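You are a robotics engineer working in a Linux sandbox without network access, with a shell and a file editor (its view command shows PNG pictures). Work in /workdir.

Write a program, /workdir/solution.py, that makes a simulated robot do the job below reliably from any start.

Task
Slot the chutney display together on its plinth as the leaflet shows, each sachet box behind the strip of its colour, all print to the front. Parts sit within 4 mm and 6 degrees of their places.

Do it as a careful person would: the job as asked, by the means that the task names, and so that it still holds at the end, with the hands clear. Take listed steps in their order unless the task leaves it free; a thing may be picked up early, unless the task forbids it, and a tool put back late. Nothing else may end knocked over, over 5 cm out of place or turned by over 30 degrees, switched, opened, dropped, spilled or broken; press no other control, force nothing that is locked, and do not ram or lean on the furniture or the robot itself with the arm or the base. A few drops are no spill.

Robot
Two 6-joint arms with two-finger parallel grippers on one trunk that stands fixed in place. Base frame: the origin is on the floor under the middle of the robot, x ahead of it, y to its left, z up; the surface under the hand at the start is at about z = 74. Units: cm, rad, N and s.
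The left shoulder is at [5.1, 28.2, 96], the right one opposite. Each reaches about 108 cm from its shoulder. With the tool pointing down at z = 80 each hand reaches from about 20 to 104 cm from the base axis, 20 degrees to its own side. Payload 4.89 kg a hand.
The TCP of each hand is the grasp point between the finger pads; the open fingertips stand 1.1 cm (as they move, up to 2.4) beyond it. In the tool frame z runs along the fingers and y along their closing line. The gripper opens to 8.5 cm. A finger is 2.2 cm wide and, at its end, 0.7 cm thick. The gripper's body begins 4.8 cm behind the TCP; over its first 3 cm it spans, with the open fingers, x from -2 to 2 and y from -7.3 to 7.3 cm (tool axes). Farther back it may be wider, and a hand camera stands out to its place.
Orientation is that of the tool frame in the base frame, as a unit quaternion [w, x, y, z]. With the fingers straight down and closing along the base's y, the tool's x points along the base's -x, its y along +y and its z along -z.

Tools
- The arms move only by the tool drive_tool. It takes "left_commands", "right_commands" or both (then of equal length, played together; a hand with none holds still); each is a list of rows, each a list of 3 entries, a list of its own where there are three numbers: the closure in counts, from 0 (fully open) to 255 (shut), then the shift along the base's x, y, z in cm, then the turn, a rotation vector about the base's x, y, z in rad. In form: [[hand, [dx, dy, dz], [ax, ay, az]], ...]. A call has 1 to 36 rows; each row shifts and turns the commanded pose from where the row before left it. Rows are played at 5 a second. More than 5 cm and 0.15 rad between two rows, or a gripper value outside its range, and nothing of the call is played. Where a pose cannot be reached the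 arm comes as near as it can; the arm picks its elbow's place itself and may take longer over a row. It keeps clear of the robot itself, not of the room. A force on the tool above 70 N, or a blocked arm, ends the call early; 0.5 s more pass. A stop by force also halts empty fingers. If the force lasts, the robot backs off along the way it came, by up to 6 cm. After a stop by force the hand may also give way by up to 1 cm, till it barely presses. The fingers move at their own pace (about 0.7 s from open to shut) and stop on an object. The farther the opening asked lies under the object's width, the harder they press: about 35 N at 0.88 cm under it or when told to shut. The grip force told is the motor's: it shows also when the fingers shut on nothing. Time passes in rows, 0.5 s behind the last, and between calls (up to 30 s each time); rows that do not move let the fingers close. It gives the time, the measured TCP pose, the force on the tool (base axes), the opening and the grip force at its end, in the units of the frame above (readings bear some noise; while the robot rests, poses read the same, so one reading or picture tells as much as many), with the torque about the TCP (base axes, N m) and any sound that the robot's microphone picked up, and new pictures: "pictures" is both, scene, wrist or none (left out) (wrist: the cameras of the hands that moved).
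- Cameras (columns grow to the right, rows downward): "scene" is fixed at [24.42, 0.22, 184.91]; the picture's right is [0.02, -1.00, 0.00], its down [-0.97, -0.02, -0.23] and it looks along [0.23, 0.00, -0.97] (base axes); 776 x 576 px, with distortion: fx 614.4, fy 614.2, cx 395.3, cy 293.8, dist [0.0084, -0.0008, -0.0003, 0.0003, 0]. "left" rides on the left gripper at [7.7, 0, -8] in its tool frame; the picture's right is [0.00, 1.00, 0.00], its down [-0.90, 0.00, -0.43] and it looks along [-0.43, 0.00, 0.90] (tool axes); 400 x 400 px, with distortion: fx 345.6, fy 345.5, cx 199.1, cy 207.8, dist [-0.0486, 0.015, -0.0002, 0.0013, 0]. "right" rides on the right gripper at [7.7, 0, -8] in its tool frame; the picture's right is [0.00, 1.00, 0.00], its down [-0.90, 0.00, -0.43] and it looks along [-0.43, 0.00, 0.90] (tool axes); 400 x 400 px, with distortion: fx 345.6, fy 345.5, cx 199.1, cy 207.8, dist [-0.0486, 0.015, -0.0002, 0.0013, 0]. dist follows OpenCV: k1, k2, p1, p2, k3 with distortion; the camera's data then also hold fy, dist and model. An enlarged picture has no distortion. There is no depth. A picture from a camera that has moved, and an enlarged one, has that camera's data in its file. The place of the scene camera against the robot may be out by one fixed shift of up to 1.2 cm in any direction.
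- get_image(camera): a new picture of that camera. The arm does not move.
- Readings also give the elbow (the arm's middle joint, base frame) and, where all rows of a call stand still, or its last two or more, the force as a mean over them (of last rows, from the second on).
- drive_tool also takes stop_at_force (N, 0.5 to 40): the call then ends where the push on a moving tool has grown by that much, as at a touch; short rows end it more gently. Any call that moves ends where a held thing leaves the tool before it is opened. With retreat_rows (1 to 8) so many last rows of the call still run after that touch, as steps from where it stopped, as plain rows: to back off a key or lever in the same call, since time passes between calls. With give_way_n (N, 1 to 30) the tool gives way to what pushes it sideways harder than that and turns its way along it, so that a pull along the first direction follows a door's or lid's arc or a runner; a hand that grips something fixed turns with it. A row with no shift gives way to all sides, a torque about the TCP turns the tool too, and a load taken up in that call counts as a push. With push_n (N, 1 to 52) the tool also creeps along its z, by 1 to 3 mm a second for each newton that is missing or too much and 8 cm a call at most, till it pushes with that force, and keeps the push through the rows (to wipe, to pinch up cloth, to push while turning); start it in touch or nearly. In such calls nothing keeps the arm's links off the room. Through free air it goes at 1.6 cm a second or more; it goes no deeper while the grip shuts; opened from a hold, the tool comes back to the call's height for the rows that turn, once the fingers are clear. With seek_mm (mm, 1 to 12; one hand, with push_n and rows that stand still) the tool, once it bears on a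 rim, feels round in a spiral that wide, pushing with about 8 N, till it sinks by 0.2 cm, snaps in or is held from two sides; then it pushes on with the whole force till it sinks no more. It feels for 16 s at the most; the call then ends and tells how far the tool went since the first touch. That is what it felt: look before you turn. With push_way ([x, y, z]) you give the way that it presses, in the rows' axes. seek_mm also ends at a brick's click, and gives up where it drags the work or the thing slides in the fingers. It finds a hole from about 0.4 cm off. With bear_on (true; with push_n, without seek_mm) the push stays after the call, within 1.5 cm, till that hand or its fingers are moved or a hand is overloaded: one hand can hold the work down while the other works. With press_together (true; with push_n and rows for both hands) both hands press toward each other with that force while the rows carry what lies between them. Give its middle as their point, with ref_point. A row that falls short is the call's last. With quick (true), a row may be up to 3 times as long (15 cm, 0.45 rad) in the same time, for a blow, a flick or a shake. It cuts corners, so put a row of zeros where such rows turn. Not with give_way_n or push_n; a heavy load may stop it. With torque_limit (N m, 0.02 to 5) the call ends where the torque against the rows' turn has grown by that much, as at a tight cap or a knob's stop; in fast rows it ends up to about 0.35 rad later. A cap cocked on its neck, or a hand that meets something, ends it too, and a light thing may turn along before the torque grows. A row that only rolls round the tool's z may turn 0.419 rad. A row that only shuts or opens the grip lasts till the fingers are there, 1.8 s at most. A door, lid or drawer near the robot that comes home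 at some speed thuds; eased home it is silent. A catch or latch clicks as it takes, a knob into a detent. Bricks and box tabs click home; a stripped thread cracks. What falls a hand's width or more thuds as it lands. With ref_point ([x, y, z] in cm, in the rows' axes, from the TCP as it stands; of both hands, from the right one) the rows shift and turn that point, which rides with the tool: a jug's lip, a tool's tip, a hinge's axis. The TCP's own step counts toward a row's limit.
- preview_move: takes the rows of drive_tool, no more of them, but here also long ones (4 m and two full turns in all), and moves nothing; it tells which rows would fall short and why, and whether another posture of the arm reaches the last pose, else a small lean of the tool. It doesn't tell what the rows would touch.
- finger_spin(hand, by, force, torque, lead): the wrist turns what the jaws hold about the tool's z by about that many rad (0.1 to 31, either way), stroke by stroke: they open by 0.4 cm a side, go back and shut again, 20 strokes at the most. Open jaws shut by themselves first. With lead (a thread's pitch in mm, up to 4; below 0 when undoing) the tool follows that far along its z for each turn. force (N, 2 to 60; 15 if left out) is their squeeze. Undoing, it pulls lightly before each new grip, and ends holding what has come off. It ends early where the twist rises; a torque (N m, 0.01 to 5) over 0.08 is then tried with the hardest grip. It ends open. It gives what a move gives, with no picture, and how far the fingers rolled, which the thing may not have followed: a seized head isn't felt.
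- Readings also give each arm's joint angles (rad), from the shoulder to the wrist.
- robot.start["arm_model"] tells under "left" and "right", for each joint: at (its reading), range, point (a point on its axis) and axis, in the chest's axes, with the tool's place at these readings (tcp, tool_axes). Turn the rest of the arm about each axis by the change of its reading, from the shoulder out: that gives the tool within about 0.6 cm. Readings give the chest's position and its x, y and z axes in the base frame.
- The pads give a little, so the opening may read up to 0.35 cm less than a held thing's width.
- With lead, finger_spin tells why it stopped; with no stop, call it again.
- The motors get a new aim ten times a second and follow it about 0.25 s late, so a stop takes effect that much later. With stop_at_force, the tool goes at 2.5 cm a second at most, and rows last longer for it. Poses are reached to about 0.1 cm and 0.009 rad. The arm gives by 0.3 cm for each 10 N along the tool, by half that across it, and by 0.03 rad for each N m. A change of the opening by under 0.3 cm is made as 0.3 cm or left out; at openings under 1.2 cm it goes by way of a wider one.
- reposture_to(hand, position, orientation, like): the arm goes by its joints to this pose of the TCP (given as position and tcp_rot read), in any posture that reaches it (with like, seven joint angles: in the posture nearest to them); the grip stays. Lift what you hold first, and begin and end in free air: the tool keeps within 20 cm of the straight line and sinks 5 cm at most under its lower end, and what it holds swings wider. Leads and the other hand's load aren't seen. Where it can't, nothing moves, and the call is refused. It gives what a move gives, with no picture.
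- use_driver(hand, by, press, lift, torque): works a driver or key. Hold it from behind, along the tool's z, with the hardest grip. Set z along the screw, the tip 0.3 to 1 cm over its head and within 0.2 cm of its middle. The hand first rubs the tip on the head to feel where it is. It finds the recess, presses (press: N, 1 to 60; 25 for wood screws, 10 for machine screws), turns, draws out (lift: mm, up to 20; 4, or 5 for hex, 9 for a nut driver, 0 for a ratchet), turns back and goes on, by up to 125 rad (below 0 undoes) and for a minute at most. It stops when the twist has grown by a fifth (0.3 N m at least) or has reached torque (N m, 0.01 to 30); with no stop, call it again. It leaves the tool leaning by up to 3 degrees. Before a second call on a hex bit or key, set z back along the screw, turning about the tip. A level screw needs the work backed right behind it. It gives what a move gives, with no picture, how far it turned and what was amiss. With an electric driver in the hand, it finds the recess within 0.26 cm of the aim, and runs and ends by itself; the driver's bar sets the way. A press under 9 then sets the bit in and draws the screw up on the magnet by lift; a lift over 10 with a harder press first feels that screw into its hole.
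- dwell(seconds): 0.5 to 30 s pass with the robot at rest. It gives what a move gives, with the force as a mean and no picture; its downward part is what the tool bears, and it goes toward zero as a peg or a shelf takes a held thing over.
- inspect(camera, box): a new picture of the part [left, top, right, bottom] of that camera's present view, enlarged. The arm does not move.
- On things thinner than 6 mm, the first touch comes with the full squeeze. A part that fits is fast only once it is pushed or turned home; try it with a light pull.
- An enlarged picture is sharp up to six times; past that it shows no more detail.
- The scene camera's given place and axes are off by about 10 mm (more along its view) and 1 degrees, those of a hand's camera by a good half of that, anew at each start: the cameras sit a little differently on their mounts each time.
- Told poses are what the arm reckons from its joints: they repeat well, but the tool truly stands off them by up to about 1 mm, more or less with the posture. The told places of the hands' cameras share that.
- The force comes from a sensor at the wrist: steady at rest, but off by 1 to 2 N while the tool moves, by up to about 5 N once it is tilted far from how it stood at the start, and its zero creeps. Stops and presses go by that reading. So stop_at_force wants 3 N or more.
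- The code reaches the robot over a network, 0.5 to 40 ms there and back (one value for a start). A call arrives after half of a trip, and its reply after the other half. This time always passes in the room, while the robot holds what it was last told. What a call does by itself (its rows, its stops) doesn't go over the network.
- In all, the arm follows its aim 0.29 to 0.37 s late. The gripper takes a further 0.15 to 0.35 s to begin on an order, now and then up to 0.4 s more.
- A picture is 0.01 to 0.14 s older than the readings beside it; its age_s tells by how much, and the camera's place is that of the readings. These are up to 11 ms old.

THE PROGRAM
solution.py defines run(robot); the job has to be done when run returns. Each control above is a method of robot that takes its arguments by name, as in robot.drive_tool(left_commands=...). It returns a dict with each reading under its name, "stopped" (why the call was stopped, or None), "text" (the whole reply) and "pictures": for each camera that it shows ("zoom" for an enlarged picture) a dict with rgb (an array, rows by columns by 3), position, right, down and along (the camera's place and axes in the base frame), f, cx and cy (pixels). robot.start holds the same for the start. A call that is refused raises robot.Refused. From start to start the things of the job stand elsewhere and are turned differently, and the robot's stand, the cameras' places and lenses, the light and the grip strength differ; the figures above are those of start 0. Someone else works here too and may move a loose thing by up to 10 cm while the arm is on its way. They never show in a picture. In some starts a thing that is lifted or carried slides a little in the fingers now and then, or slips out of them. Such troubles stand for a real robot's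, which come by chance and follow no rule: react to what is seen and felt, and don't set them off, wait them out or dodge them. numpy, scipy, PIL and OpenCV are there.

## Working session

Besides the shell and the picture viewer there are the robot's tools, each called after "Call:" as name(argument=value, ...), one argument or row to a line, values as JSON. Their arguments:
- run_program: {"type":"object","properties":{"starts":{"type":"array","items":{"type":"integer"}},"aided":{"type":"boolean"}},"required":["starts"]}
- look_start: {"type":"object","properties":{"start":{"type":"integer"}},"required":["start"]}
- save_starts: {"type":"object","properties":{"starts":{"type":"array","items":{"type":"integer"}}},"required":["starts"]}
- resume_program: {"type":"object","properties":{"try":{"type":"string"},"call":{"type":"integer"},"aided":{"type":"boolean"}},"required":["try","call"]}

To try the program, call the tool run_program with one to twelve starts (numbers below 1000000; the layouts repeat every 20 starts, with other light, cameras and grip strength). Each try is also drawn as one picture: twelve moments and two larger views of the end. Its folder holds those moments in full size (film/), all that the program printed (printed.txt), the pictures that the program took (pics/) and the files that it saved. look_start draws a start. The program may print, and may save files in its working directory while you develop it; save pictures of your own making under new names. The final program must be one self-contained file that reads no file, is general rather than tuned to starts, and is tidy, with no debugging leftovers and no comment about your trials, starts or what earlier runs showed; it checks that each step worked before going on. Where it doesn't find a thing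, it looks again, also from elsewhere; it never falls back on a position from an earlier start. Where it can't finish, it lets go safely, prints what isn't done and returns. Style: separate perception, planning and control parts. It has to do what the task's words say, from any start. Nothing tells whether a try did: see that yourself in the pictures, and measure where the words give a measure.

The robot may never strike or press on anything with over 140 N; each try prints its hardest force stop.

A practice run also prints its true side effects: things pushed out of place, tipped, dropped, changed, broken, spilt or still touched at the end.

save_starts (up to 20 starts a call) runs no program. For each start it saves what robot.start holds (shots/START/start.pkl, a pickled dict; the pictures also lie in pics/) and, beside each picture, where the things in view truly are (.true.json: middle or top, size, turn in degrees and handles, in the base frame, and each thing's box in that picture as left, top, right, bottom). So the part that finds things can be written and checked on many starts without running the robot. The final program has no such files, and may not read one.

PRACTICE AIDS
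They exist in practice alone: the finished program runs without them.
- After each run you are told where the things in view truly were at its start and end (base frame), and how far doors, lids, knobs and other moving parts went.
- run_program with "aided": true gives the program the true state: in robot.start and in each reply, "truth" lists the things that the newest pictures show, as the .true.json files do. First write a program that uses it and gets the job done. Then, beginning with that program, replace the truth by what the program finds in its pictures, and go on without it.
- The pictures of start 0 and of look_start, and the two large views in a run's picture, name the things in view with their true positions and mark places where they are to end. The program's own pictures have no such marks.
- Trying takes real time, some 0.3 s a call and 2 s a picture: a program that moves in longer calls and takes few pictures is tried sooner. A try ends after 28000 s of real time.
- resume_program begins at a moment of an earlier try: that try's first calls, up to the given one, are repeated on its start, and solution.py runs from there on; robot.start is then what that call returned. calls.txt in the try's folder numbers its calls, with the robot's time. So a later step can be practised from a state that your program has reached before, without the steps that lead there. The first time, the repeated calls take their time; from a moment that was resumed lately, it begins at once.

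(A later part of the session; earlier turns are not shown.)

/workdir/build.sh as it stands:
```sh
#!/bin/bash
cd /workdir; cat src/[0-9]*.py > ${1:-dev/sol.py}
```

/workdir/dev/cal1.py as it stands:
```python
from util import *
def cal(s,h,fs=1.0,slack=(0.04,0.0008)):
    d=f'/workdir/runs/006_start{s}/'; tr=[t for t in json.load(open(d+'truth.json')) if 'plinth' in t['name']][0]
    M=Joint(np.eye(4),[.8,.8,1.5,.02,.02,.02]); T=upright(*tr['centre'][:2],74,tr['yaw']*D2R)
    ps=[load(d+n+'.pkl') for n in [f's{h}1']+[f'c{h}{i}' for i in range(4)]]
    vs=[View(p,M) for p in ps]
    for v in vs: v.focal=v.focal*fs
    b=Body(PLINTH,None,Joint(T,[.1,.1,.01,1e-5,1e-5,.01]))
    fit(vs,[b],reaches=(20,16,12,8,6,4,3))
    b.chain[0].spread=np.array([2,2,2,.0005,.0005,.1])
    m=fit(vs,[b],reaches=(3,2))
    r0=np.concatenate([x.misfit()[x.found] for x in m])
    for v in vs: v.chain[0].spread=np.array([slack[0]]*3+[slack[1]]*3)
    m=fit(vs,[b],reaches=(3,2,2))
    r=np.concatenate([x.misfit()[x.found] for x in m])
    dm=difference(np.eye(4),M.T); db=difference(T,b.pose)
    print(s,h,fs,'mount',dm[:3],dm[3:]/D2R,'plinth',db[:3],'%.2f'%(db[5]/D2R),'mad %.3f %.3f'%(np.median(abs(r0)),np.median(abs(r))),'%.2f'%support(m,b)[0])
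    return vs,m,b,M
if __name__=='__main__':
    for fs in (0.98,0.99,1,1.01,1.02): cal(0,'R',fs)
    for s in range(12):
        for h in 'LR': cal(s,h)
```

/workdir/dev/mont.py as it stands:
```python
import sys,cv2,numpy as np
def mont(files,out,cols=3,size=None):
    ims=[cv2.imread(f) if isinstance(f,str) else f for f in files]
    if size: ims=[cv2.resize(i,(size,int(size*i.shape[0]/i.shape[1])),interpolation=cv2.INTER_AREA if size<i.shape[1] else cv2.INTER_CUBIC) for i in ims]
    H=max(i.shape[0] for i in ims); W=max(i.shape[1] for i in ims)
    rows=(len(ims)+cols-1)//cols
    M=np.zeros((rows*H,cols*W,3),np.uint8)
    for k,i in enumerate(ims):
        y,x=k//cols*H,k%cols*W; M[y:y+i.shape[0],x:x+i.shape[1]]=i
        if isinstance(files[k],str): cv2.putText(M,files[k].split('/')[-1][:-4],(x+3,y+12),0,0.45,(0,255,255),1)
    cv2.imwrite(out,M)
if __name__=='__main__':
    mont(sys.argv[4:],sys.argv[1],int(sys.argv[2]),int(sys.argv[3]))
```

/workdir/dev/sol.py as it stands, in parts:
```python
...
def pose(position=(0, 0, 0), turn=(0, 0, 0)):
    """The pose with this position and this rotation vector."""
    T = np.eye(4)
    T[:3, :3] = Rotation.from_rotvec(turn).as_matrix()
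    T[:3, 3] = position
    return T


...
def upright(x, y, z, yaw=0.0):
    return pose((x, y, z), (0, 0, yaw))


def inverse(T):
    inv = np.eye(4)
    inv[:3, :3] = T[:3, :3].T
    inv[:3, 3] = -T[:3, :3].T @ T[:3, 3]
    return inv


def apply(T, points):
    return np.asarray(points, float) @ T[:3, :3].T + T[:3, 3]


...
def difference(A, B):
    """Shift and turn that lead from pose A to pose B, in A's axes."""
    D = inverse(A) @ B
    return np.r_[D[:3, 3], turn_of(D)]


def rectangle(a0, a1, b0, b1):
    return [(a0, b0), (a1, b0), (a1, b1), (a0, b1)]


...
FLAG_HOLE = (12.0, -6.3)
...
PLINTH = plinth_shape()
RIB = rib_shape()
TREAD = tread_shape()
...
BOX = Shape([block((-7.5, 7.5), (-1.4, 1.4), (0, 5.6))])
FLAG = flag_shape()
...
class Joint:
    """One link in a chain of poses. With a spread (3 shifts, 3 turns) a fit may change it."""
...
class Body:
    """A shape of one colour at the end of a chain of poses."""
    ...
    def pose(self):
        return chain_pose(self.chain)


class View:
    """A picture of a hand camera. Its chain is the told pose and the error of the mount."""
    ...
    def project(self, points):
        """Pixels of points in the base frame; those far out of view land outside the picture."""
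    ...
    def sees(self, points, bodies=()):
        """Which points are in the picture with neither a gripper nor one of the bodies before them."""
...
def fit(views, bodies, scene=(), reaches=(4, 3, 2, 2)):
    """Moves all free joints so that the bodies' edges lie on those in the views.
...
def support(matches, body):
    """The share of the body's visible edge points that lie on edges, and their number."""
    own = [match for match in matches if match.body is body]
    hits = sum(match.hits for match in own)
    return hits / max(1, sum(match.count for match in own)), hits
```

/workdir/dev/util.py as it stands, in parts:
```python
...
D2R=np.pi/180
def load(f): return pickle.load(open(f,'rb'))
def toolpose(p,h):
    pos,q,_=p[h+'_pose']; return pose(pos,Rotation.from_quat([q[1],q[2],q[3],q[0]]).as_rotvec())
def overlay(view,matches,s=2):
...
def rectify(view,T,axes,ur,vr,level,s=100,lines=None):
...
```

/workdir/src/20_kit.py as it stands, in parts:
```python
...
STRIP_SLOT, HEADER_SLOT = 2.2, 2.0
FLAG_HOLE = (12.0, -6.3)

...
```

View /tmp/m.png

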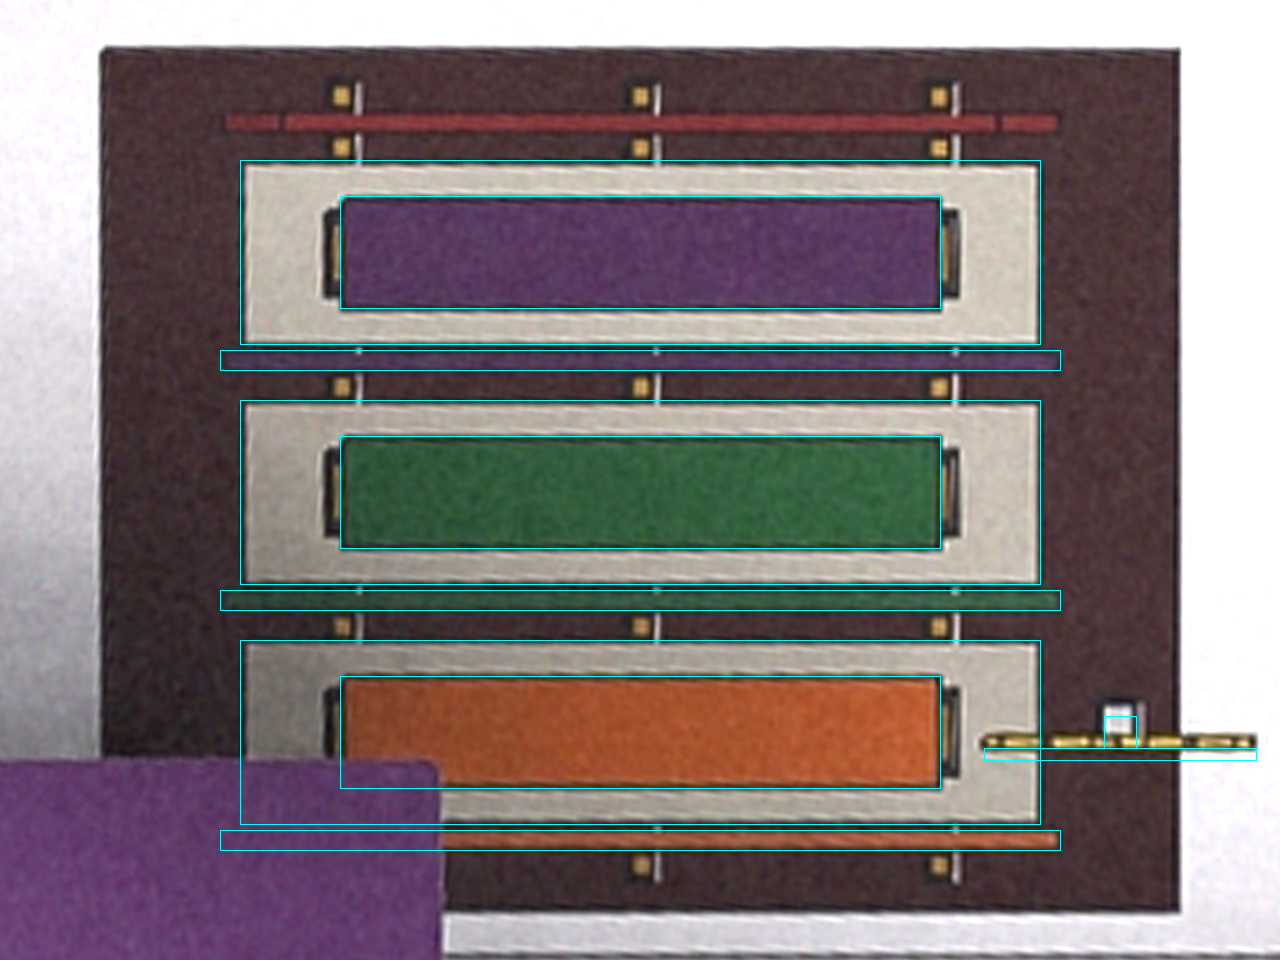

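```bash
cd /workdir && sed -i 's/FLAG_HOLE = (12.0, -6.3)/FLAG_HOLE = (12.0, -6.0)/' src/20_kit.py && ./build.sh && cat dev/rect.py dev/geo1.py | head -80; python3 dev/mont.py /tmp/m.png 4 330 runs/003_start0/{pl_0,pl_1,pl_2,pl_3,tr_0,tr_z,fl_0,fl_1}.png runs/005_start0/{flag,flag_0,flag_1,grsz}.png
```

```text
import numpy as np,cv2,pickle
def project(p,P):
    d=P-p['position']; z=d@p['along']; x=(d@p['right'])/z; y=(d@p['down'])/z
    if 'dist' in p:
        k1,k2,p1,p2,k3=p['dist']; r2=x*x+y*y; g=1+k1*r2+k2*r2*r2
        x,y=x*g+2*p1*x*y+p2*(r2+2*x*x),y*g+p1*(r2+2*y*y)+2*p2*x*y
    return np.stack([p['cx']+p['f']*x,p['cy']+p.get('fy',p['f'])*y],-1)
def rectify(p,O,U,V,ur,vr,s=40,grid=True):
    u=np.arange(ur[0],ur[1],1/s); v=np.arange(vr[1],vr[0],-1/s)
    P=np.array(O)+u[None,:,None]*np.array(U)+v[:,None,None]*np.array(V)
    q=project(p,P).astype(np.float32)
    im=cv2.remap(np.ascontiguousarray(p['rgb'][:,:,::-1]),q[...,0],q[...,1],cv2.INTER_CUBIC)
    if grid:
        for a in range(int(np.ceil(ur[0])),int(ur[1])+1):
            for b in range(int(np.ceil(vr[0])),int(vr[1])+1):
                c=(int(round((a-ur[0])*s)),int(round((vr[1]-b)*s))); cv2.circle(im,c,1,(255,255,0),-1)
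            cv2.putText(im,str(a),(int((a-ur[0])*s)-5,12),0,0.4,(255,255,0))
        for b in range(int(np.ceil(vr[0])),int(vr[1])+1): cv2.putText(im,str(b),(2,int((vr[1]-b)*s)+4),0,0.4,(255,255,0))
    return im
from util import *
M=Joint(np.eye(4))
def V(f): return View(load(f),M)
out=[]
def go(run,names,shape,T,rects,level=-0.25,axes=(0,2),prism=0):
    vs=[V(f'/workdir/runs/{run}/{n}.pkl') for n in names]
    b=Body(shape,None,Joint(T,[2,2,2,.1,.1,.1]))
    m=fit(vs[:1],[b],reaches=(14,12,8,6,4,3,2,2))
    m=fit(vs,[b],reaches=(6,4,3,2,2))
    print(names[0],[ (x.hits,x.count) for x in m],difference(T,b.pose))
    out.append(cv2.resize(overlay(vs[0],m),(520,520)))
    for k,ur,vr in rects: out.append(rectify(vs[k],b.pose,axes,ur,vr,level,s=520/(ur[1]-ur[0]),lines=shape.prisms[prism].rings))
go('004_start0',['rib_z','rib_0','rib_1','rib_3','rib_4','rib_5'],RIB,upright(53.8,8,92.1),[(1,(-10.3,-3.7),(1.5,8.1)),(2,(-4.3,2.3),(6,12.6)),(3,(4,10.6),(13,19.6)),(4,(-10.3,-6.3),(-1,3))])
go('005_start0',['strip_z','strip_0','strip_1','strip_2'],STRIP,upright(54,8,98.6),[(1,(-11,-6),(-1,4))])
go('005_start0',['head_z','head_0','head_1','head_2','head_3'],HEADER,upright(54,8,97.1),[(1,(-11,-6),(-1,4))])
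mont(out,'/tmp/a.png',3)
```

View /tmp/m.png

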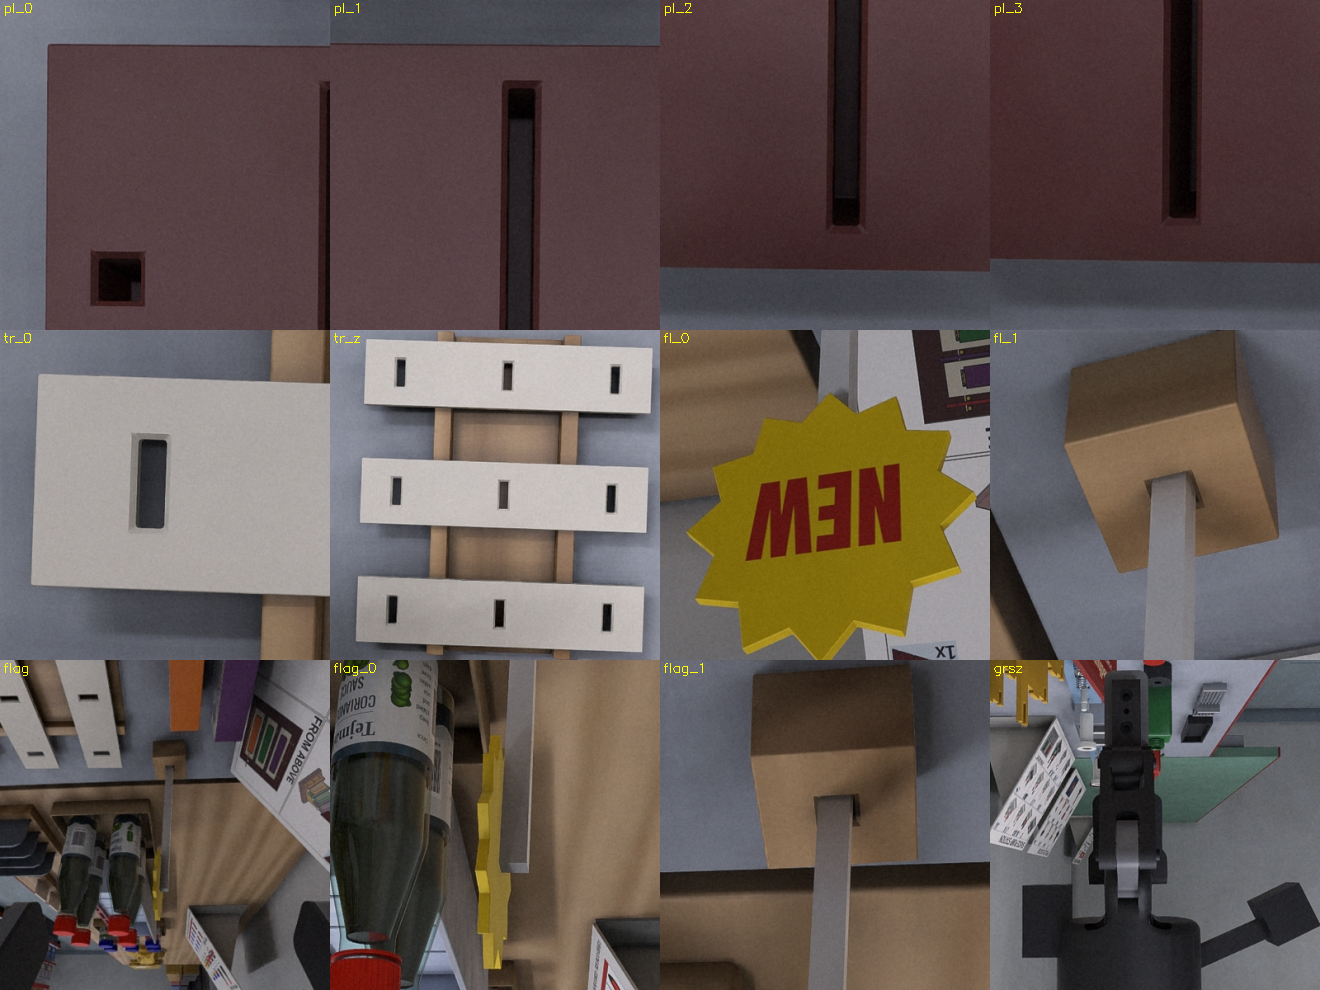

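```bash
cd /workdir && cat > dev/geo2.py <<'E'
from util import *
from cal1 import cal
vs,m,b,M=cal(0,'R'); M.spread=None
_,_,_,ML=cal(0,'L'); ML.spread=None
def V(run,n):
    p=load(f'/workdir/runs/{run}/{n}.pkl'); return View(p,M if p['cam']=='right' else ML)
out=[]
P=b.pose
vs=[V('003_start0',n) for n in ['pl_z','pl_0','pl_1','pl_2']]
b=Body(PLINTH,None,Joint(P,[.2,.2,.01,1e-5,1e-5,.01])); m=fit(vs[:1],[b],reaches=(4,3,2));
x,y=FLAG_HOLE
R=lambda *a:np.array(rectangle(*a))
out.append(rectify(vs[1],b.pose,(0,1),(10,14),(-8,-4),2.5,s=110,lines=[R(x-.44,x+.44,y-.44,y+.44),R(x-.58,x+.58,y-.58,y+.58),R(-13.5,13.5,-10.8,10.8)]))
out.append(rectify(vs[2],b.pose,(0,1),(-2,2),(-11.5,-7.5),2.5,s=110,lines=[R(-.29,.29,-9.94,9.94),R(-.42,.42,-10.07,10.07),R(-13.5,13.5,-10.8,10.8)]))
vs=[V('003_start0',n) for n in ['tr_z','tr_0']]
b=Body(TREAD,None,Joint(upright(45.1,-25.8,75.4,-93*D2R),[.5,.5,.1,1e-5,1e-5,.03])); m=fit(vs[:1],[b],reaches=(8,6,4,3,2));print(support(m,b),difference(b.chain[0].prior,b.pose))
out.append(rectify(vs[1],b.pose,(0,1),(5.3,10.3),(-2.5,2.5),.5,s=88,lines=TREAD.prisms[0].rings))
vs=[V('003_start0',n) for n in ['fl','fl_0','fl_1']]+[V('005_start0',n) for n in ['flag','flag_0','flag_1']]
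T=upright(61.4,-35.6,74.5,-88*D2R)@pose((0,0,0),(3*D2R,0,0))
b=Body(FLAG,None,Joint(T,[1,1,.3,.05,.05,.1])); m=fit([vs[0],vs[3]],[b],reaches=(12,10,8,6,4,3,2)); m=fit(vs,[b],reaches=(16,12,8,6,4,3,2))
print([(x.hits,x.count) for x in m],b.pose[:3,3],difference(T,b.pose))
for v in vs: out.append(cv2.resize(overlay(v,m),(440,440)))
mont(out,'/tmp/m.png',3)
E
python3 dev/geo2.py
```

```text
0 R 1.0 mount [-0.04 -0.04  2.07] [-0.31 -0.49  0.46] plinth [ 0.02  0.05 -0.01] 0.10 mad 0.234 0.210 1.00
0 L 1.0 mount [0.15 0.51 1.33] [0.69 0.07 0.47] plinth [ 0.07 -0.06 -0.1 ] 0.20 mad 0.221 0.200 1.00
(0.9411764705882353, 128) [ 0.02 -0.01 -0.13  0.    0.    0.  ]
[(109, 132), (71, 81), (30, 53), (98, 113), (77, 93), (37, 48)] [ 61.55 -35.57  74.56] [-0.02  0.16  0.05 -0.01 -0.    0.  ]
```

View /tmp/m.png

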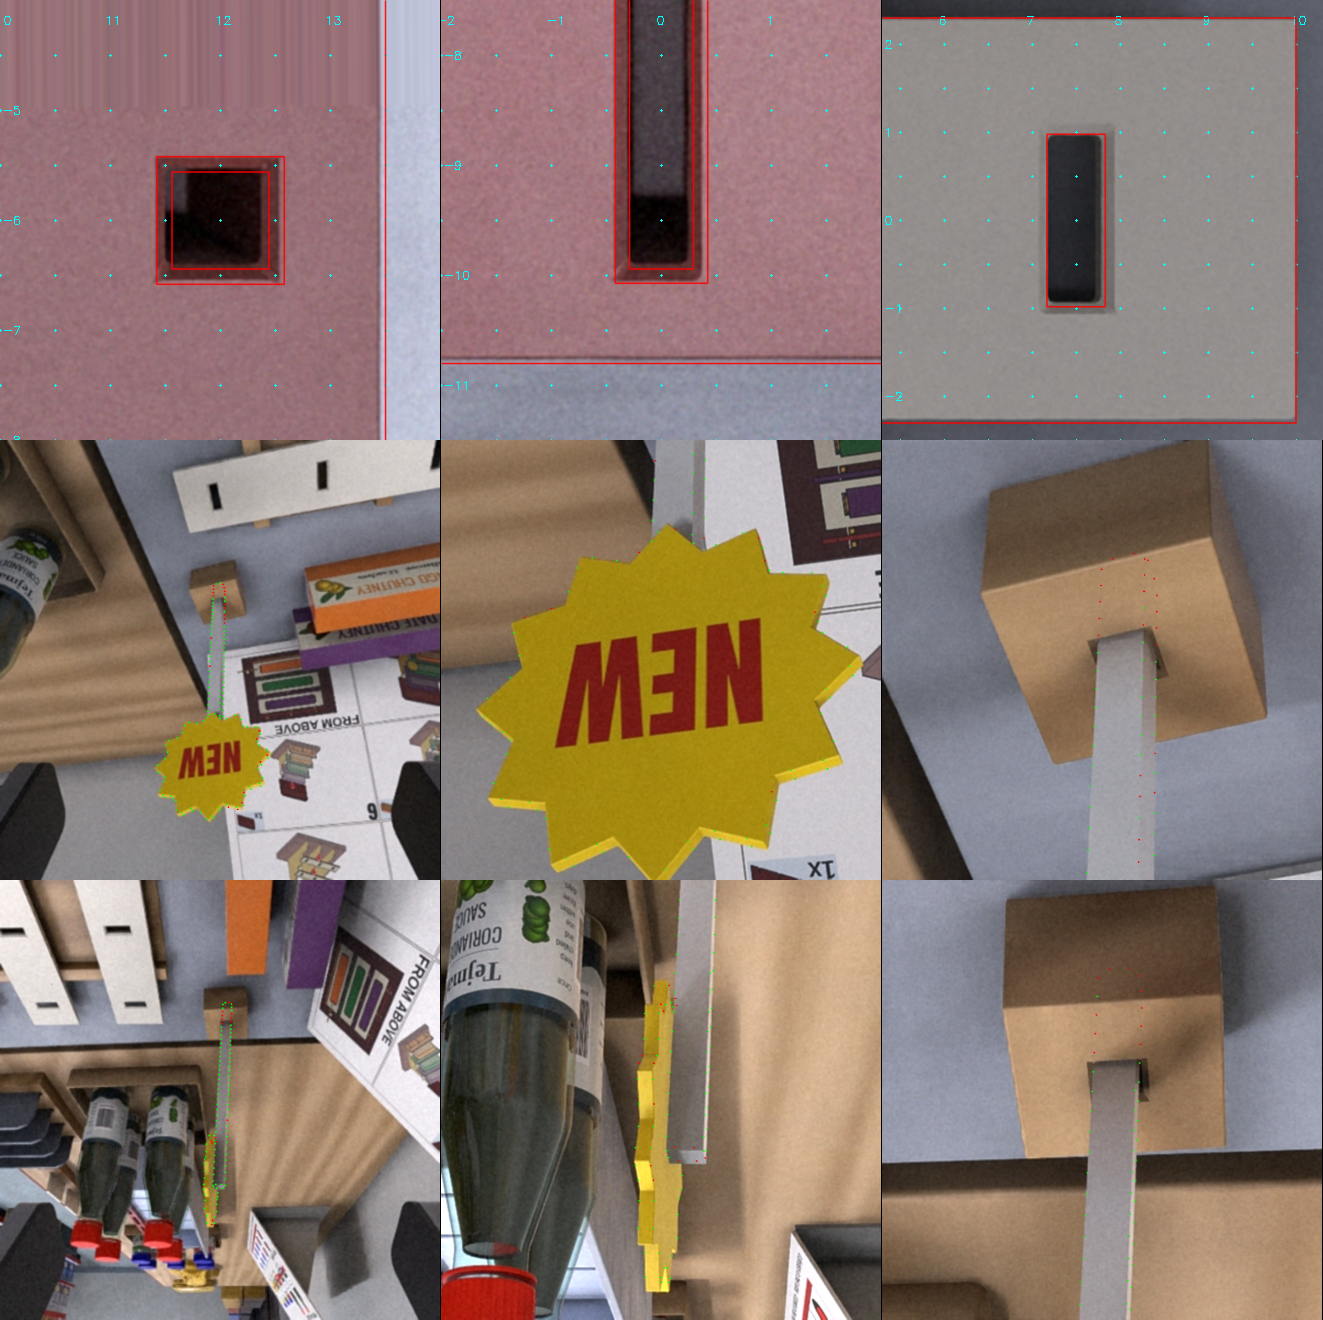

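```bash
cd /workdir && cat > dev/geo3.py <<'E'
from util import *
from cal1 import cal
_,_,_,M=cal(0,'R'); M.spread=None
_,_,_,ML=cal(0,'L'); ML.spread=None
out=[]
for n in ['gr0','gr80','gr150','gr170','gr200','gr255']:
    p=load(f'/workdir/runs/005_start0/{n}.pkl'); pz=load(f'/workdir/runs/005_start0/{n.replace("gr","grz")}.pkl')
    other='left' if p['cam']=='right' else 'right'
    v=View(pz,M if p['cam']=='right' else ML); T=toolpose(p,other)
    print(n,p['cam'],apply(inverse(T),v.pose[:3,3]))
    v.image=np.clip(v.image,0,255)**0.6*9
    out.append(rectify(v,T@pose((0,0,0),(np.pi,0,0)),(1,2),(-8,8),(-3.5,10.5),0,s=28))
mont(out,'/tmp/m.png',3)
E
python3 dev/geo3.py
```

```text
0 R 1.0 mount [-0.04 -0.04  2.07] [-0.31 -0.49  0.46] plinth [ 0.02  0.05 -0.01] 0.10 mad 0.234 0.210 1.00
0 L 1.0 mount [0.15 0.51 1.33] [0.69 0.07 0.47] plinth [ 0.07 -0.06 -0.1 ] 0.20 mad 0.221 0.200 1.00
gr0 right [29.89 -0.01 -7.76]
gr80 right [29.89  0.   -7.76]
gr150 right [29.89  0.   -7.76]
gr170 right [29.89  0.   -7.76]
gr200 right [29.89  0.   -7.76]
gr255 right [29.89  0.   -7.76]
```

View /tmp/m.png

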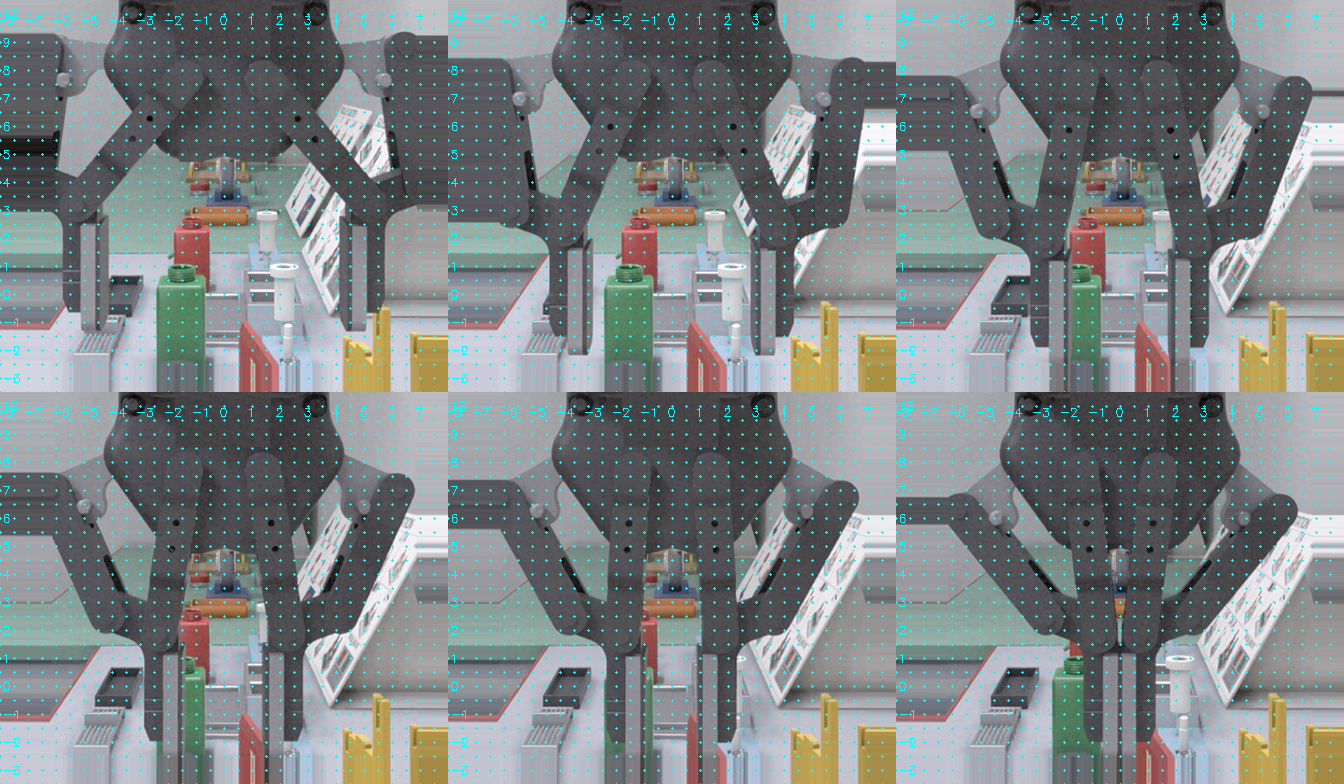

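```bash
cd /workdir && python3 dev/mont.py /tmp/m.png 6 230 runs/006_start{0,1,2,3,4,5,6,7,8,9,10,11}/sR1.png runs/006_start{0,1,2,3,4,5,6,7,8,9,10,11}/sL0.png && python3 - <<'E'
import pickle,json,glob,numpy as np
s=pickle.load(open('shots/0/start.pkl','rb'))
for h in ('left','right'): print([j['range'] for j in s['arm_model'][h]['joints']] if 'joints' in s['arm_model'][h] else s['arm_model'][h])
for k in range(20):
    T={}
    for f in glob.glob(f'shots/{k}/**/*.true.json',recursive=True):
        d=json.load(open(f)); d=d if isinstance(d,list) else d.get('things',d)
        for t in d: T[t['name']]=t
    try:
        a,b=T['mango sachet box'],T['date sachet box']; m=T.get('mint sachet box'); p=T['display plinth']; f=T.get('star flag')
        y=np.radians(a['yaw']); n=np.array([-np.sin(y),np.cos(y)]); u=np.array([np.cos(y),np.sin(y)]); d=np.array(b['centre'][:2])-a['centre'][:2]
        print(k,'date-mango %.1f %.1f'%(d@n,d@u),a['yaw'],b['yaw'],'mint',m and (m['centre'][:2],m['yaw']),'pl',p['centre'][:2],p['yaw'],'flag',f and (f['centre'][:2],f['yaw']),b['centre'][:2])
    except Exception as e: print(k,'?',e)
E
```

```text
{'at': [0.06196, -0.09913, 0.0, 1.81113, 1.71269, 1.56923, 0.06301], 'range': [[-2.96706, 2.96706], [-1.65806, 1.95477], [0.0, 0.0], [0.03491, 2.86234], [-1.15192, 4.76475], [-2.96706, 2.96706], [-3.05433, 3.05433]], 'point': [[6.0, 42.0, 0.0], [5.15, 28.23, 0.0], [5.15, 28.23, 0.0], [1.76, 41.56, 42.29], [40.49, 39.16, 36.78], [39.71, 26.48, 36.78], [49.69, 25.85, 26.79]], 'axis': [[0.0, 0.0, -1.0], [0.0619, 0.9981, 0.0], [0.0, 0.0, 0.0], [0.0619, 0.9981, 0.0], [-0.0619, -0.9981, 0.0], [0.9981, -0.0619, 0.0008], [-0.0007, 0.0016, 1.0]], 'slides': [False, False, False, False, False, False, False], 'tcp': [49.7, 25.83, 12.58], 'tool_axes': [[-1.0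, -0.001, -0.0007], [-0.001, 1.0, -0.0016], [0.0007, -0.0016, -1.0]]}
{'at': [0.12601, 0.31922, 0.0, 1.55631, 1.87588, 1.5708, 0.12601], 'range': [[-2.96706, 2.96706], [-1.65806, 1.95477], [0.0, 0.0], [0.03491, 2.86234], [-1.15192, 4.76475], [-2.96706, 2.96706], [-3.05433, 3.05433]], 'point': [[6.0, -42.0, 0.0], [4.27, -28.31, 0.0], [4.27, -28.31, 0.0], [19.14, -39.63, 40.35], [56.24, -34.93, 28.59], [54.64, -22.33, 28.59], [64.57, -21.07, 18.59]], 'axis': [[0.0, 0.0, 1.0], [-0.1257, 0.9921, 0.0], [0.0, 0.0, 0.0], [-0.1257, 0.9921, 0.0], [0.1257, -0.9921, 0.0], [-0.9921, -0.1257, -0.0003], [0.0003, 0.0001, -1.0]], 'slides': [False, False, False, False, False, False, False], 'tcp': [64.57, -21.07, 4.39], 'tool_axes': [[-1.0, 0.0001, -0.0003], [0.0001, 1.0, 0.0001], [0.0003, 0.0001, -1.0]]}
0 date-mango 4.4 1.4 -91.0 -90.0 mint ([38.5, 1.6], -94.0) pl [53.8, 4.0] -91.0 flag ([60.8, -35.6], -88.0) [67.5, -22.0]
1 date-mango 5.9 -0.3 -97.0 -90.0 mint ([40.8, 6.9], -85.0) pl [58.7, -7.1] -89.0 flag ([69.6, -44.6], -88.0) [72.5, -32.0]
2 date-mango 6.2 2.7 -85.0 -90.0 mint ([41.2, -10.4], 79.0) pl [60.4, -5.7] -96.0 flag ([65.6, -42.7], -115.0) [72.5, -32.0]
3 date-mango 5.7 -0.3 -83.0 -88.0 mint ([33.3, 7.1], -87.0) pl [54.2, 2.4] -82.0 flag ([62.2, -41.4], -77.0) [66.7, -24.5]
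4 date-mango 5.8 -1.7 -89.0 -89.0 mint ([40.1, 2.7], -99.0) pl [57.8, 3.4] -95.0 flag ([66.6, -35.4], -100.0) [71.8, -20.1]
5 date-mango 5.0 -0.2 -93.0 -89.0 mint ([42.1, -1.2], 118.0) pl [61.8, -6.2] -88.0 flag ([67.2, -45.7], -75.0) [72.0, -31.3]
6 date-mango 4.8 2.0 -89.0 -90.0 mint ([25.0, -7.2], -94.0) pl [41.6, -11.3] -91.0 flag ([51.0, -51.4], -88.0) [57.5, -37.0]
7 date-mango 5.1 -0.6 -89.0 -90.0 mint ([41.8, 9.6], 80.0) pl [60.2, 13.5] -96.0 flag ([69.8, -32.0], -93.0) [72.5, -17.0]
8 date-mango 6.1 0.7 -94.0 -92.0 mint ([47.0, -0.4], -116.0) pl [64.4, -2.3] -92.0 flag ([70.7, -41.2], -107.0) [77.0, -27.0]
9 date-mango 5.0 -0.8 -92.0 -90.0 mint ([42.0, -2.9], -99.0) pl [60.7, -5.9] -83.0 flag ([69.3, -44.4], -81.0) [72.1, -31.1]
10 date-mango 4.5 -0.1 -89.0 -90.0 mint ([41.4, 2.2], -78.0) pl [59.7, 2.7] -101.0 flag ([68.1, -40.5], -103.0) [72.5, -27.0]
11 date-mango 6.1 -1.9 -92.0 -87.0 mint ([46.7, 11.5], -54.0) pl [64.8, 8.3] -89.0 flag ([74.8, -30.1], -77.0) [76.5, -15.3]
12 date-mango 5.6 0.7 -96.0 -90.0 mint ([46.4, -3.8], -92.0) pl [62.7, -1.4] -95.0 flag ([72.6, -40.0], -55.0) [77.5, -27.0]
13 date-mango 4.6 2.4 -89.0 -90.0 mint ([38.0, -4.9], 113.0) pl [56.3, -0.5] -93.0 flag ([62.1, -40.6], -77.0) [67.5, -27.0]
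14 date-mango 4.8 3.9 -88.0 -90.0 mint ([47.3, 13.1], -93.0) pl [65.5, 9.1] -91.0 flag ([72.3, -30.4], -68.0) [76.7, -17.7]
15 date-mango 4.8 2.8 -88.0 -90.0 mint ([41.3, 0.5], -103.0) pl [57.5, -4.1] -94.0 flag ([68.5, -45.3], -76.0) [72.5, -32.0]
16 date-mango 7.0 1.2 -94.0 -90.0 mint ([42.2, -7.9], -61.0) pl [60.3, -5.8] -93.0 flag ([64.5, -46.4], -104.0) [72.5, -32.0]
17 date-mango 5.0 2.2 -93.0 -89.0 mint ([42.3, -0.1], -90.0) pl [57.5, 0.0] -90.0 flag ([63.7, -39.8], -88.0) [72.2, -26.8]
18 date-mango 4.9 2.3 -91.0 -90.0 mint ([44.9, 10.0], -80.0) pl [64.8, 4.9] -92.0 flag ([75.2, -35.8], -89.0) [77.5, -22.0]
19 date-mango 5.4 4.5 -92.0 -90.0 mint ([35.7, -6.1], -84.0) pl [55.8, -7.0] -84.0 flag ([62.7, -49.1], -78.0) [67.5, -37.0]
```

View /tmp/m.png

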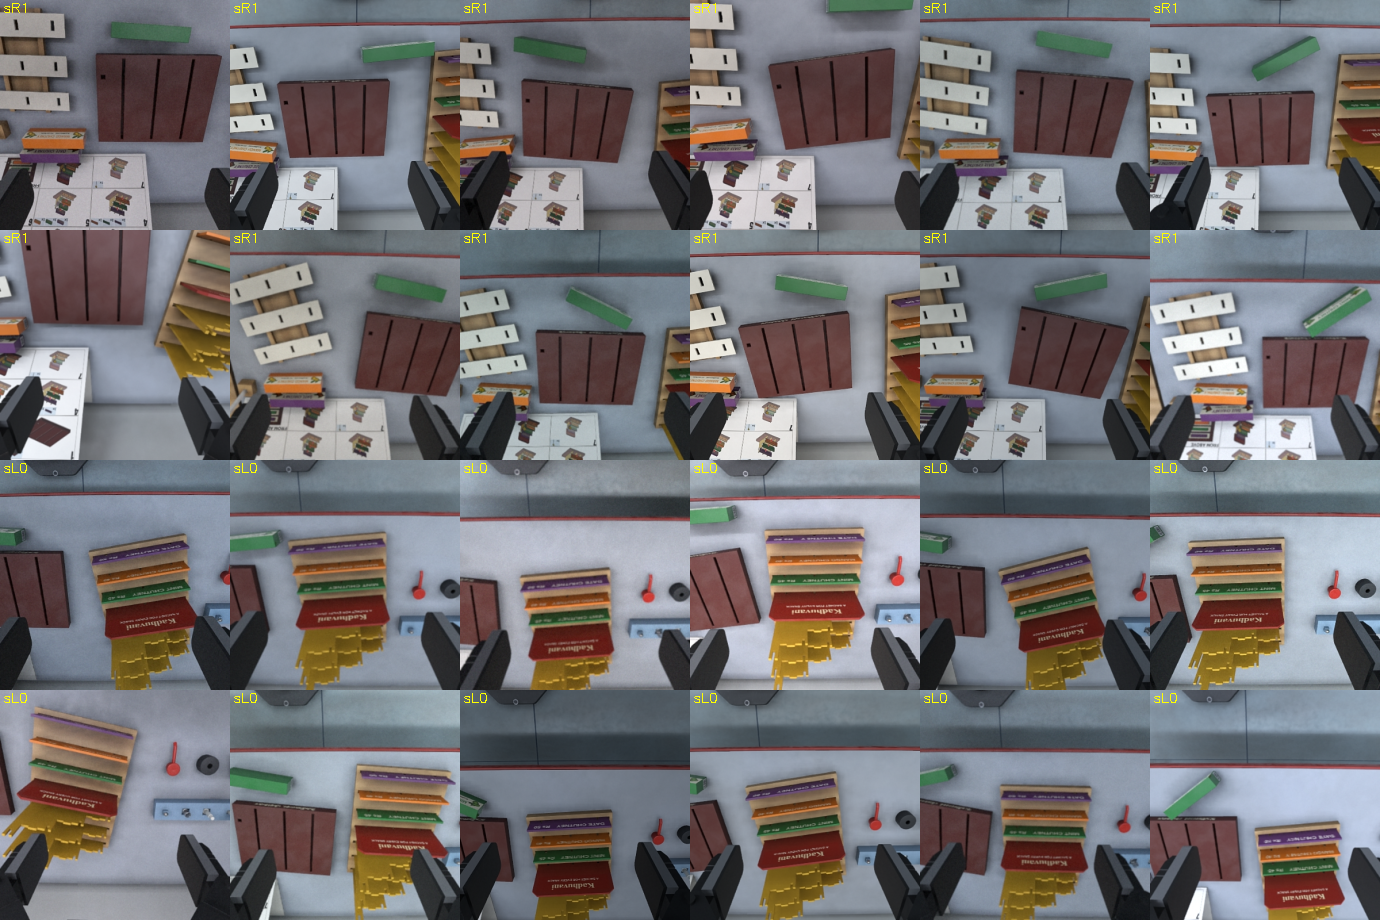

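```bash
cd /workdir && cat > dev/data.py <<'E'
from util import *
from cal1 import cal
import os,io,contextlib
def mounts():
    f='/workdir/dev/mounts.pkl'
    if not os.path.exists(f):
        with contextlib.redirect_stdout(io.StringIO()):
            pickle.dump({(s,h):cal(s,h)[3].T for s in range(12) for h in 'LR'},open(f,'wb'))
    return load(f)
KIND={'display plinth':('PLINTH','maroon'),'stepped rib':('RIB','gold'),'display tread':('TREAD','cream'),'orange front strip':('STRIP','orange'),'green front strip':('STRIP','green'),'purple front strip':('STRIP','purple'),
 'mango sachet box':('BOX','orange'),'mint sachet box':('BOX','green'),'date sachet box':('BOX','purple'),'red header board':('HEADER','red'),'star flag':('FLAG','yellow')}
def tpose(t):
    T=upright(*t['centre'][:2],t['foot_top_z'][0],t['yaw']*D2R)
    if 'flag' in t['name']: T=upright(*t['centre'][:2],74.55,t['yaw']*D2R)@pose((0,0.7,0),(t['tilt']*D2R,0,0))
    return T
def truth(s):
    return [(t['name'],getattr(sol,KIND[t['name']][0]),KIND[t['name']][1],tpose(t)) for t in json.load(open(f'/workdir/runs/006_start{s}/truth.json')) if t['name'] in KIND]
E
cat > /tmp/c.py <<'E'
import sys; sys.path.insert(0,'/workdir/dev')
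from data import *
Ms=mounts(); S={}
def tint(rgb):
    px=rgb[:270:4,::4].reshape(-1,3).astype(np.float32)+1
    c=np.log(px[:,[0,2]]/px[:,[1]]); ok=(px.min(1)>40)&(px.max(1)<250)
    m=np.array([-0.05,0.1])
    for r in (0.25,0.15,0.1,0.07): m=np.median(c[ok&(np.linalg.norm(c-m,axis=1)<r)],axis=0)
    return np.exp([m[0],0,m[1]]), np.median(px[ok&(np.linalg.norm(c-m,axis=1)<r),1])
for s in range(12):
  tr=truth(s); B=[Body(sh,c,Joint(T)) for n,sh,c,T in tr]
  for h in 'LR':
    ts=[]
    t0,_=tint(load(f'runs/006_start{s}/s{h}1.pkl')['rgb'])
    for n in [f's{h}0',f's{h}1',f's{h}2',f'c{h}1',f'c{h}2',f'c{h}3']:
        p=load(f'runs/006_start{s}/{n}.pkl'); t,l=tint(p['rgb']); ts.append(np.r_[t[[0,2]],l/100])
        v=View(p,Joint(Ms[s,h]),tint=t0); hsv=cv2.cvtColor(v.image/255,cv2.COLOR_RGB2HSV)
        for (nm,sh,c,T),b in zip(tr,B):
            r=np.random.default_rng(0).random((200,3)); 
            if sh is PLINTH: P=np.c_[r[:,0]*4+1.5,r[:,1]*18-9,r[:,2]*0+2.5]
            elif sh is RIB: P=np.c_[r[:,0]*4+4,r[:,1]*0-.26,r[:,2]*4+10]; P=np.r_[P,P*[1,-1,1]]
            elif sh is TREAD: P=np.c_[r[:,0]*4+2,r[:,1]*3-1.5,r[:,2]*0+.5]
            elif sh is BOX: P=np.c_[r[:,0]*12-6,r[:,1]*2-1,r[:,2]*0+5.6]
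            elif sh is FLAG: P=np.c_[r[:,0]*2-1,r[:,1]*0-.71,r[:,2]*1+19.3]
            else: P=np.c_[r[:,0]*18-9,r[:,1]*0-.26,sh.upper[2]-.5-r[:,2]*.6]; P=np.r_[P,P*[1,-1,1]]
            P=apply(T,P); P=P[v.sees(P,B)]; px=v.project(P); px=px[(px[:,1]<250)|(abs(px[:,0]-200)<90)]
            if len(px)>30:
                q=hsv[px[:,1].round().astype(int),px[:,0].round().astype(int)]; q[:,0]=(q[:,0]+40)%360-40; q[:,2]*=255/l
                S.setdefault(nm,[]).append(np.median(q,0))
    if s<5: print(s,h,np.array(ts).T.ravel())
for k,v in S.items():
    v=np.array(v); print(k,len(v),*[np.percentile(v[:,i],[0,3,50,97,100]) for i in range(3)])
E
python3 /tmp/c.py
```

```text
0 L [0.91 0.92 0.92 0.92 0.92 0.92 1.12 1.13 1.13 1.12 1.12 1.12 1.36 1.27 1.31 1.47 1.31 1.42]
0 R [0.97 0.98 0.99 0.98 0.98 0.97 1.1  1.1  1.1  1.11 1.11 1.11 1.05 1.13 1.01 0.98 1.08 1.01]
1 L [0.93 0.93 0.94 0.94 0.94 0.94 1.09 1.09 1.09 1.09 1.1  1.09 1.4  1.48 1.59 1.54 1.51 1.61]
1 R [0.9  0.93 0.93 0.93 0.93 0.93 1.09 1.09 1.1  1.1  1.09 1.09 1.41 1.32 1.36 1.51 1.34 1.43]
2 L [0.97 0.97 0.98 0.98 0.98 0.98 1.06 1.07 1.07 1.07 1.07 1.07 1.74 1.57 1.72 1.67 1.57 1.5 ]
2 R [0.95 0.97 0.98 0.98 0.98 0.98 1.08 1.08 1.08 1.08 1.08 1.08 1.1  1.1  1.01 1.1  1.1  1.16]
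3 L [0.97 0.98 0.98 0.98 0.98 0.98 1.07 1.08 1.08 1.08 1.07 1.07 1.75 1.69 1.55 1.62 1.79 1.78]
3 R [0.98 0.98 0.99 0.98 0.98 0.98 1.08 1.08 1.08 1.09 1.08 1.08 1.35 1.31 1.34 1.2  1.21 1.21]
4 L [0.92 0.91 0.92 0.93 0.92 0.92 1.1  1.1  1.1  1.1  1.11 1.1  1.24 1.21 1.18 1.31 1.16 1.21]
4 R [0.9  0.91 0.92 0.92 0.92 0.92 1.09 1.1  1.1  1.1  1.1  1.1  1.28 1.21 1.32 1.13 1.2  1.25]
stepped rib 73 [39.28 39.44 40.   40.46 40.57] [0.74 0.77 0.8  0.82 0.82] [0.73 0.73 0.88 1.01 1.06]
orange front strip 38 [22.25 22.55 23.97 25.07 25.34] [0.58 0.6  0.7  0.75 0.78] [0.83 0.84 0.99 1.18 1.26]
green front strip 44 [ 80.03  80.6  101.5  114.05 115.28] [0.27 0.28 0.36 0.44 0.45] [0.49 0.5  0.6  0.81 0.84]
purple front strip 30 [-30.81 -29.34 300.15 306.13 306.31] [0.2  0.21 0.26 0.35 0.37] [0.45 0.47 0.63 0.76 0.84]
red header board 31 [5.51 5.53 6.53 8.51 8.78] [0.51 0.62 0.77 0.81 0.82] [0.56 0.59 0.7  0.84 1.02]
display plinth 113 [5.74 6.25 7.35 7.96 8.33] [0.33 0.37 0.42 0.46 0.46] [0.57 0.58 0.69 0.8  0.83]
mint sachet box 104 [121.81 122.9  125.27 126.96 128.  ] [0.31 0.32 0.38 0.44 0.47] [0.74 0.76 0.91 1.02 1.04]
mango sachet box 59 [22.87 23.23 24.27 26.04 26.78] [0.73 0.75 0.77 0.79 0.8 ] [0.96 1.42 1.61 1.79 1.85]
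display tread 92 [29.49 31.88 37.59 40.88 41.62] [0.13 0.13 0.15 0.17 0.18] [1.11 1.42 1.61 1.89 1.91]
date sachet box 54 [299.71 300.21 302.37 305.3  305.86] [0.34 0.34 0.37 0.39 0.4 ] [0.44 0.68 0.77 0.86 0.89]
star flag 9 [45.6  45.68 47.13 48.22 48.34] [0.85 0.85 0.87 0.9  0.91] [1.12 1.15 1.33 1.37 1.38]
```

```bash
cd /workdir && python3 dev/mont.py /tmp/m.png 4 330 runs/003_start0/{rk,rk_z,rib_above}.png runs/004_start0/{pre,held,over,in}.png runs/005_start0/{sheld,hheld,strip,head,gr255}.png; cat runs/004_start0/calls.txt | cut -c1-200 | tail -12
```

```text
27 25.4 s inspect
28 25.4 s inspect
29 25.4 s inspect
30 29.0 s drive_tool
31 31.2 s drive_tool
32 32.4 s drive_tool
33 32.4 s get_image
34 36.1 s drive_tool
35 36.1 s get_image
36 38.0 s drive_tool
37 39.8 s drive_tool
38 39.8 s get_image
```

View /tmp/m.png

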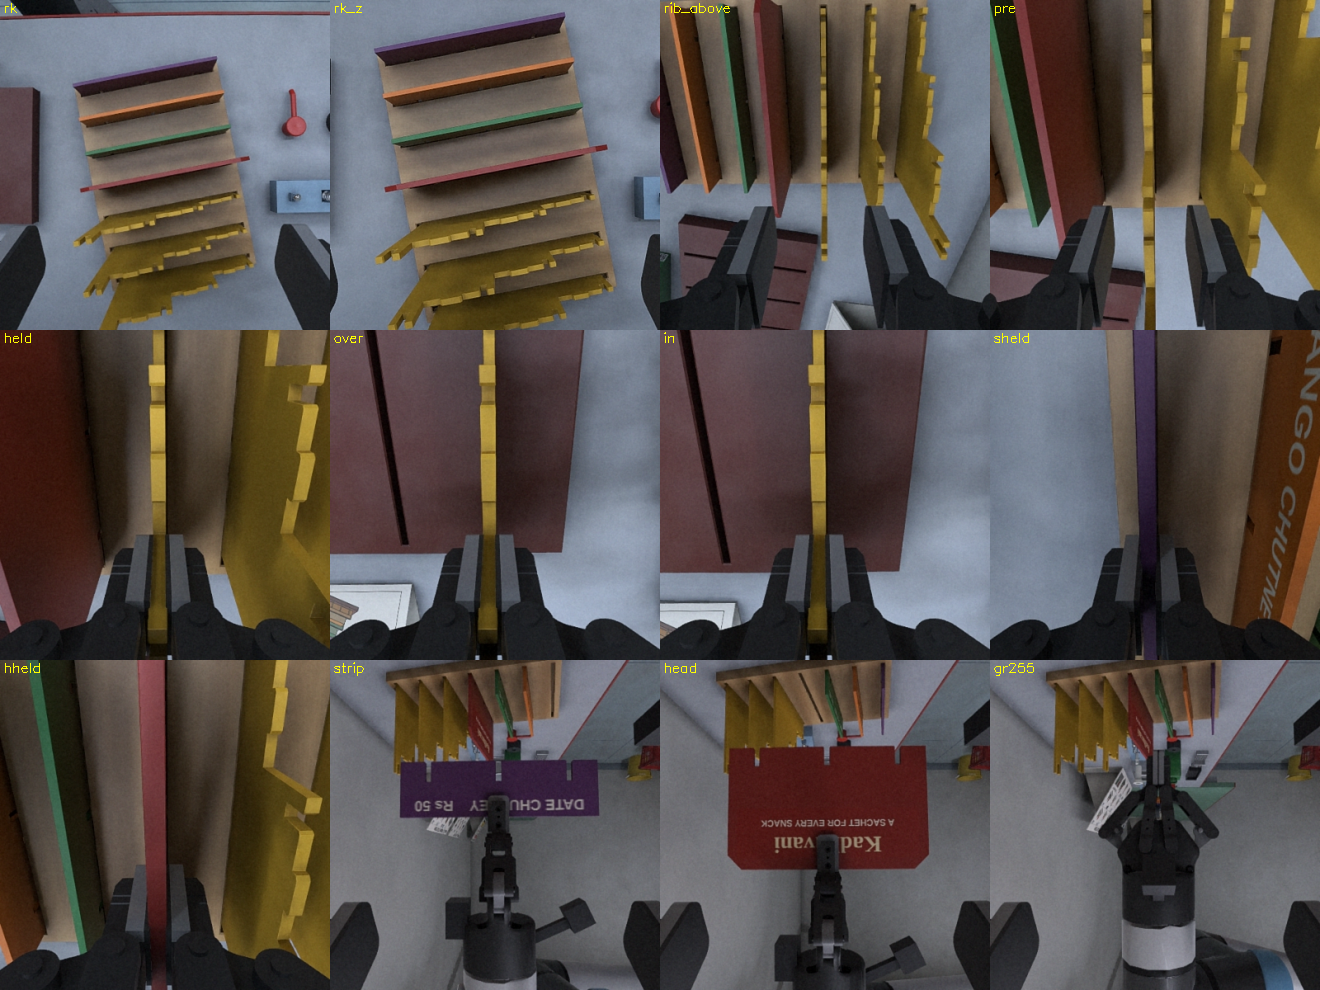

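```bash
cd /workdir && cat > /tmp/r.py <<'E'
import sys; sys.path.insert(0,'/workdir/dev')
from data import *
Ms=mounts()
def V(run,n):
    p=load(f'/workdir/runs/{run}/{n}.pkl'); return View(p,Joint(Ms[0,'R' if p['cam']=='right' else 'L']))
T=upright(57.3,38.3,74,-80*D2R)
o=[rectify(V('003_start0','rk_z'),T,(0,1),(-13,13),(-17,17),2,s=26),rectify(V('003_start0','rib_above'),T,(0,1),(-13,13),(-17,17),2,s=26)]
mont(o,'/tmp/m.png',2)
E
python3 /tmp/r.py
```

```text
(no output)
```

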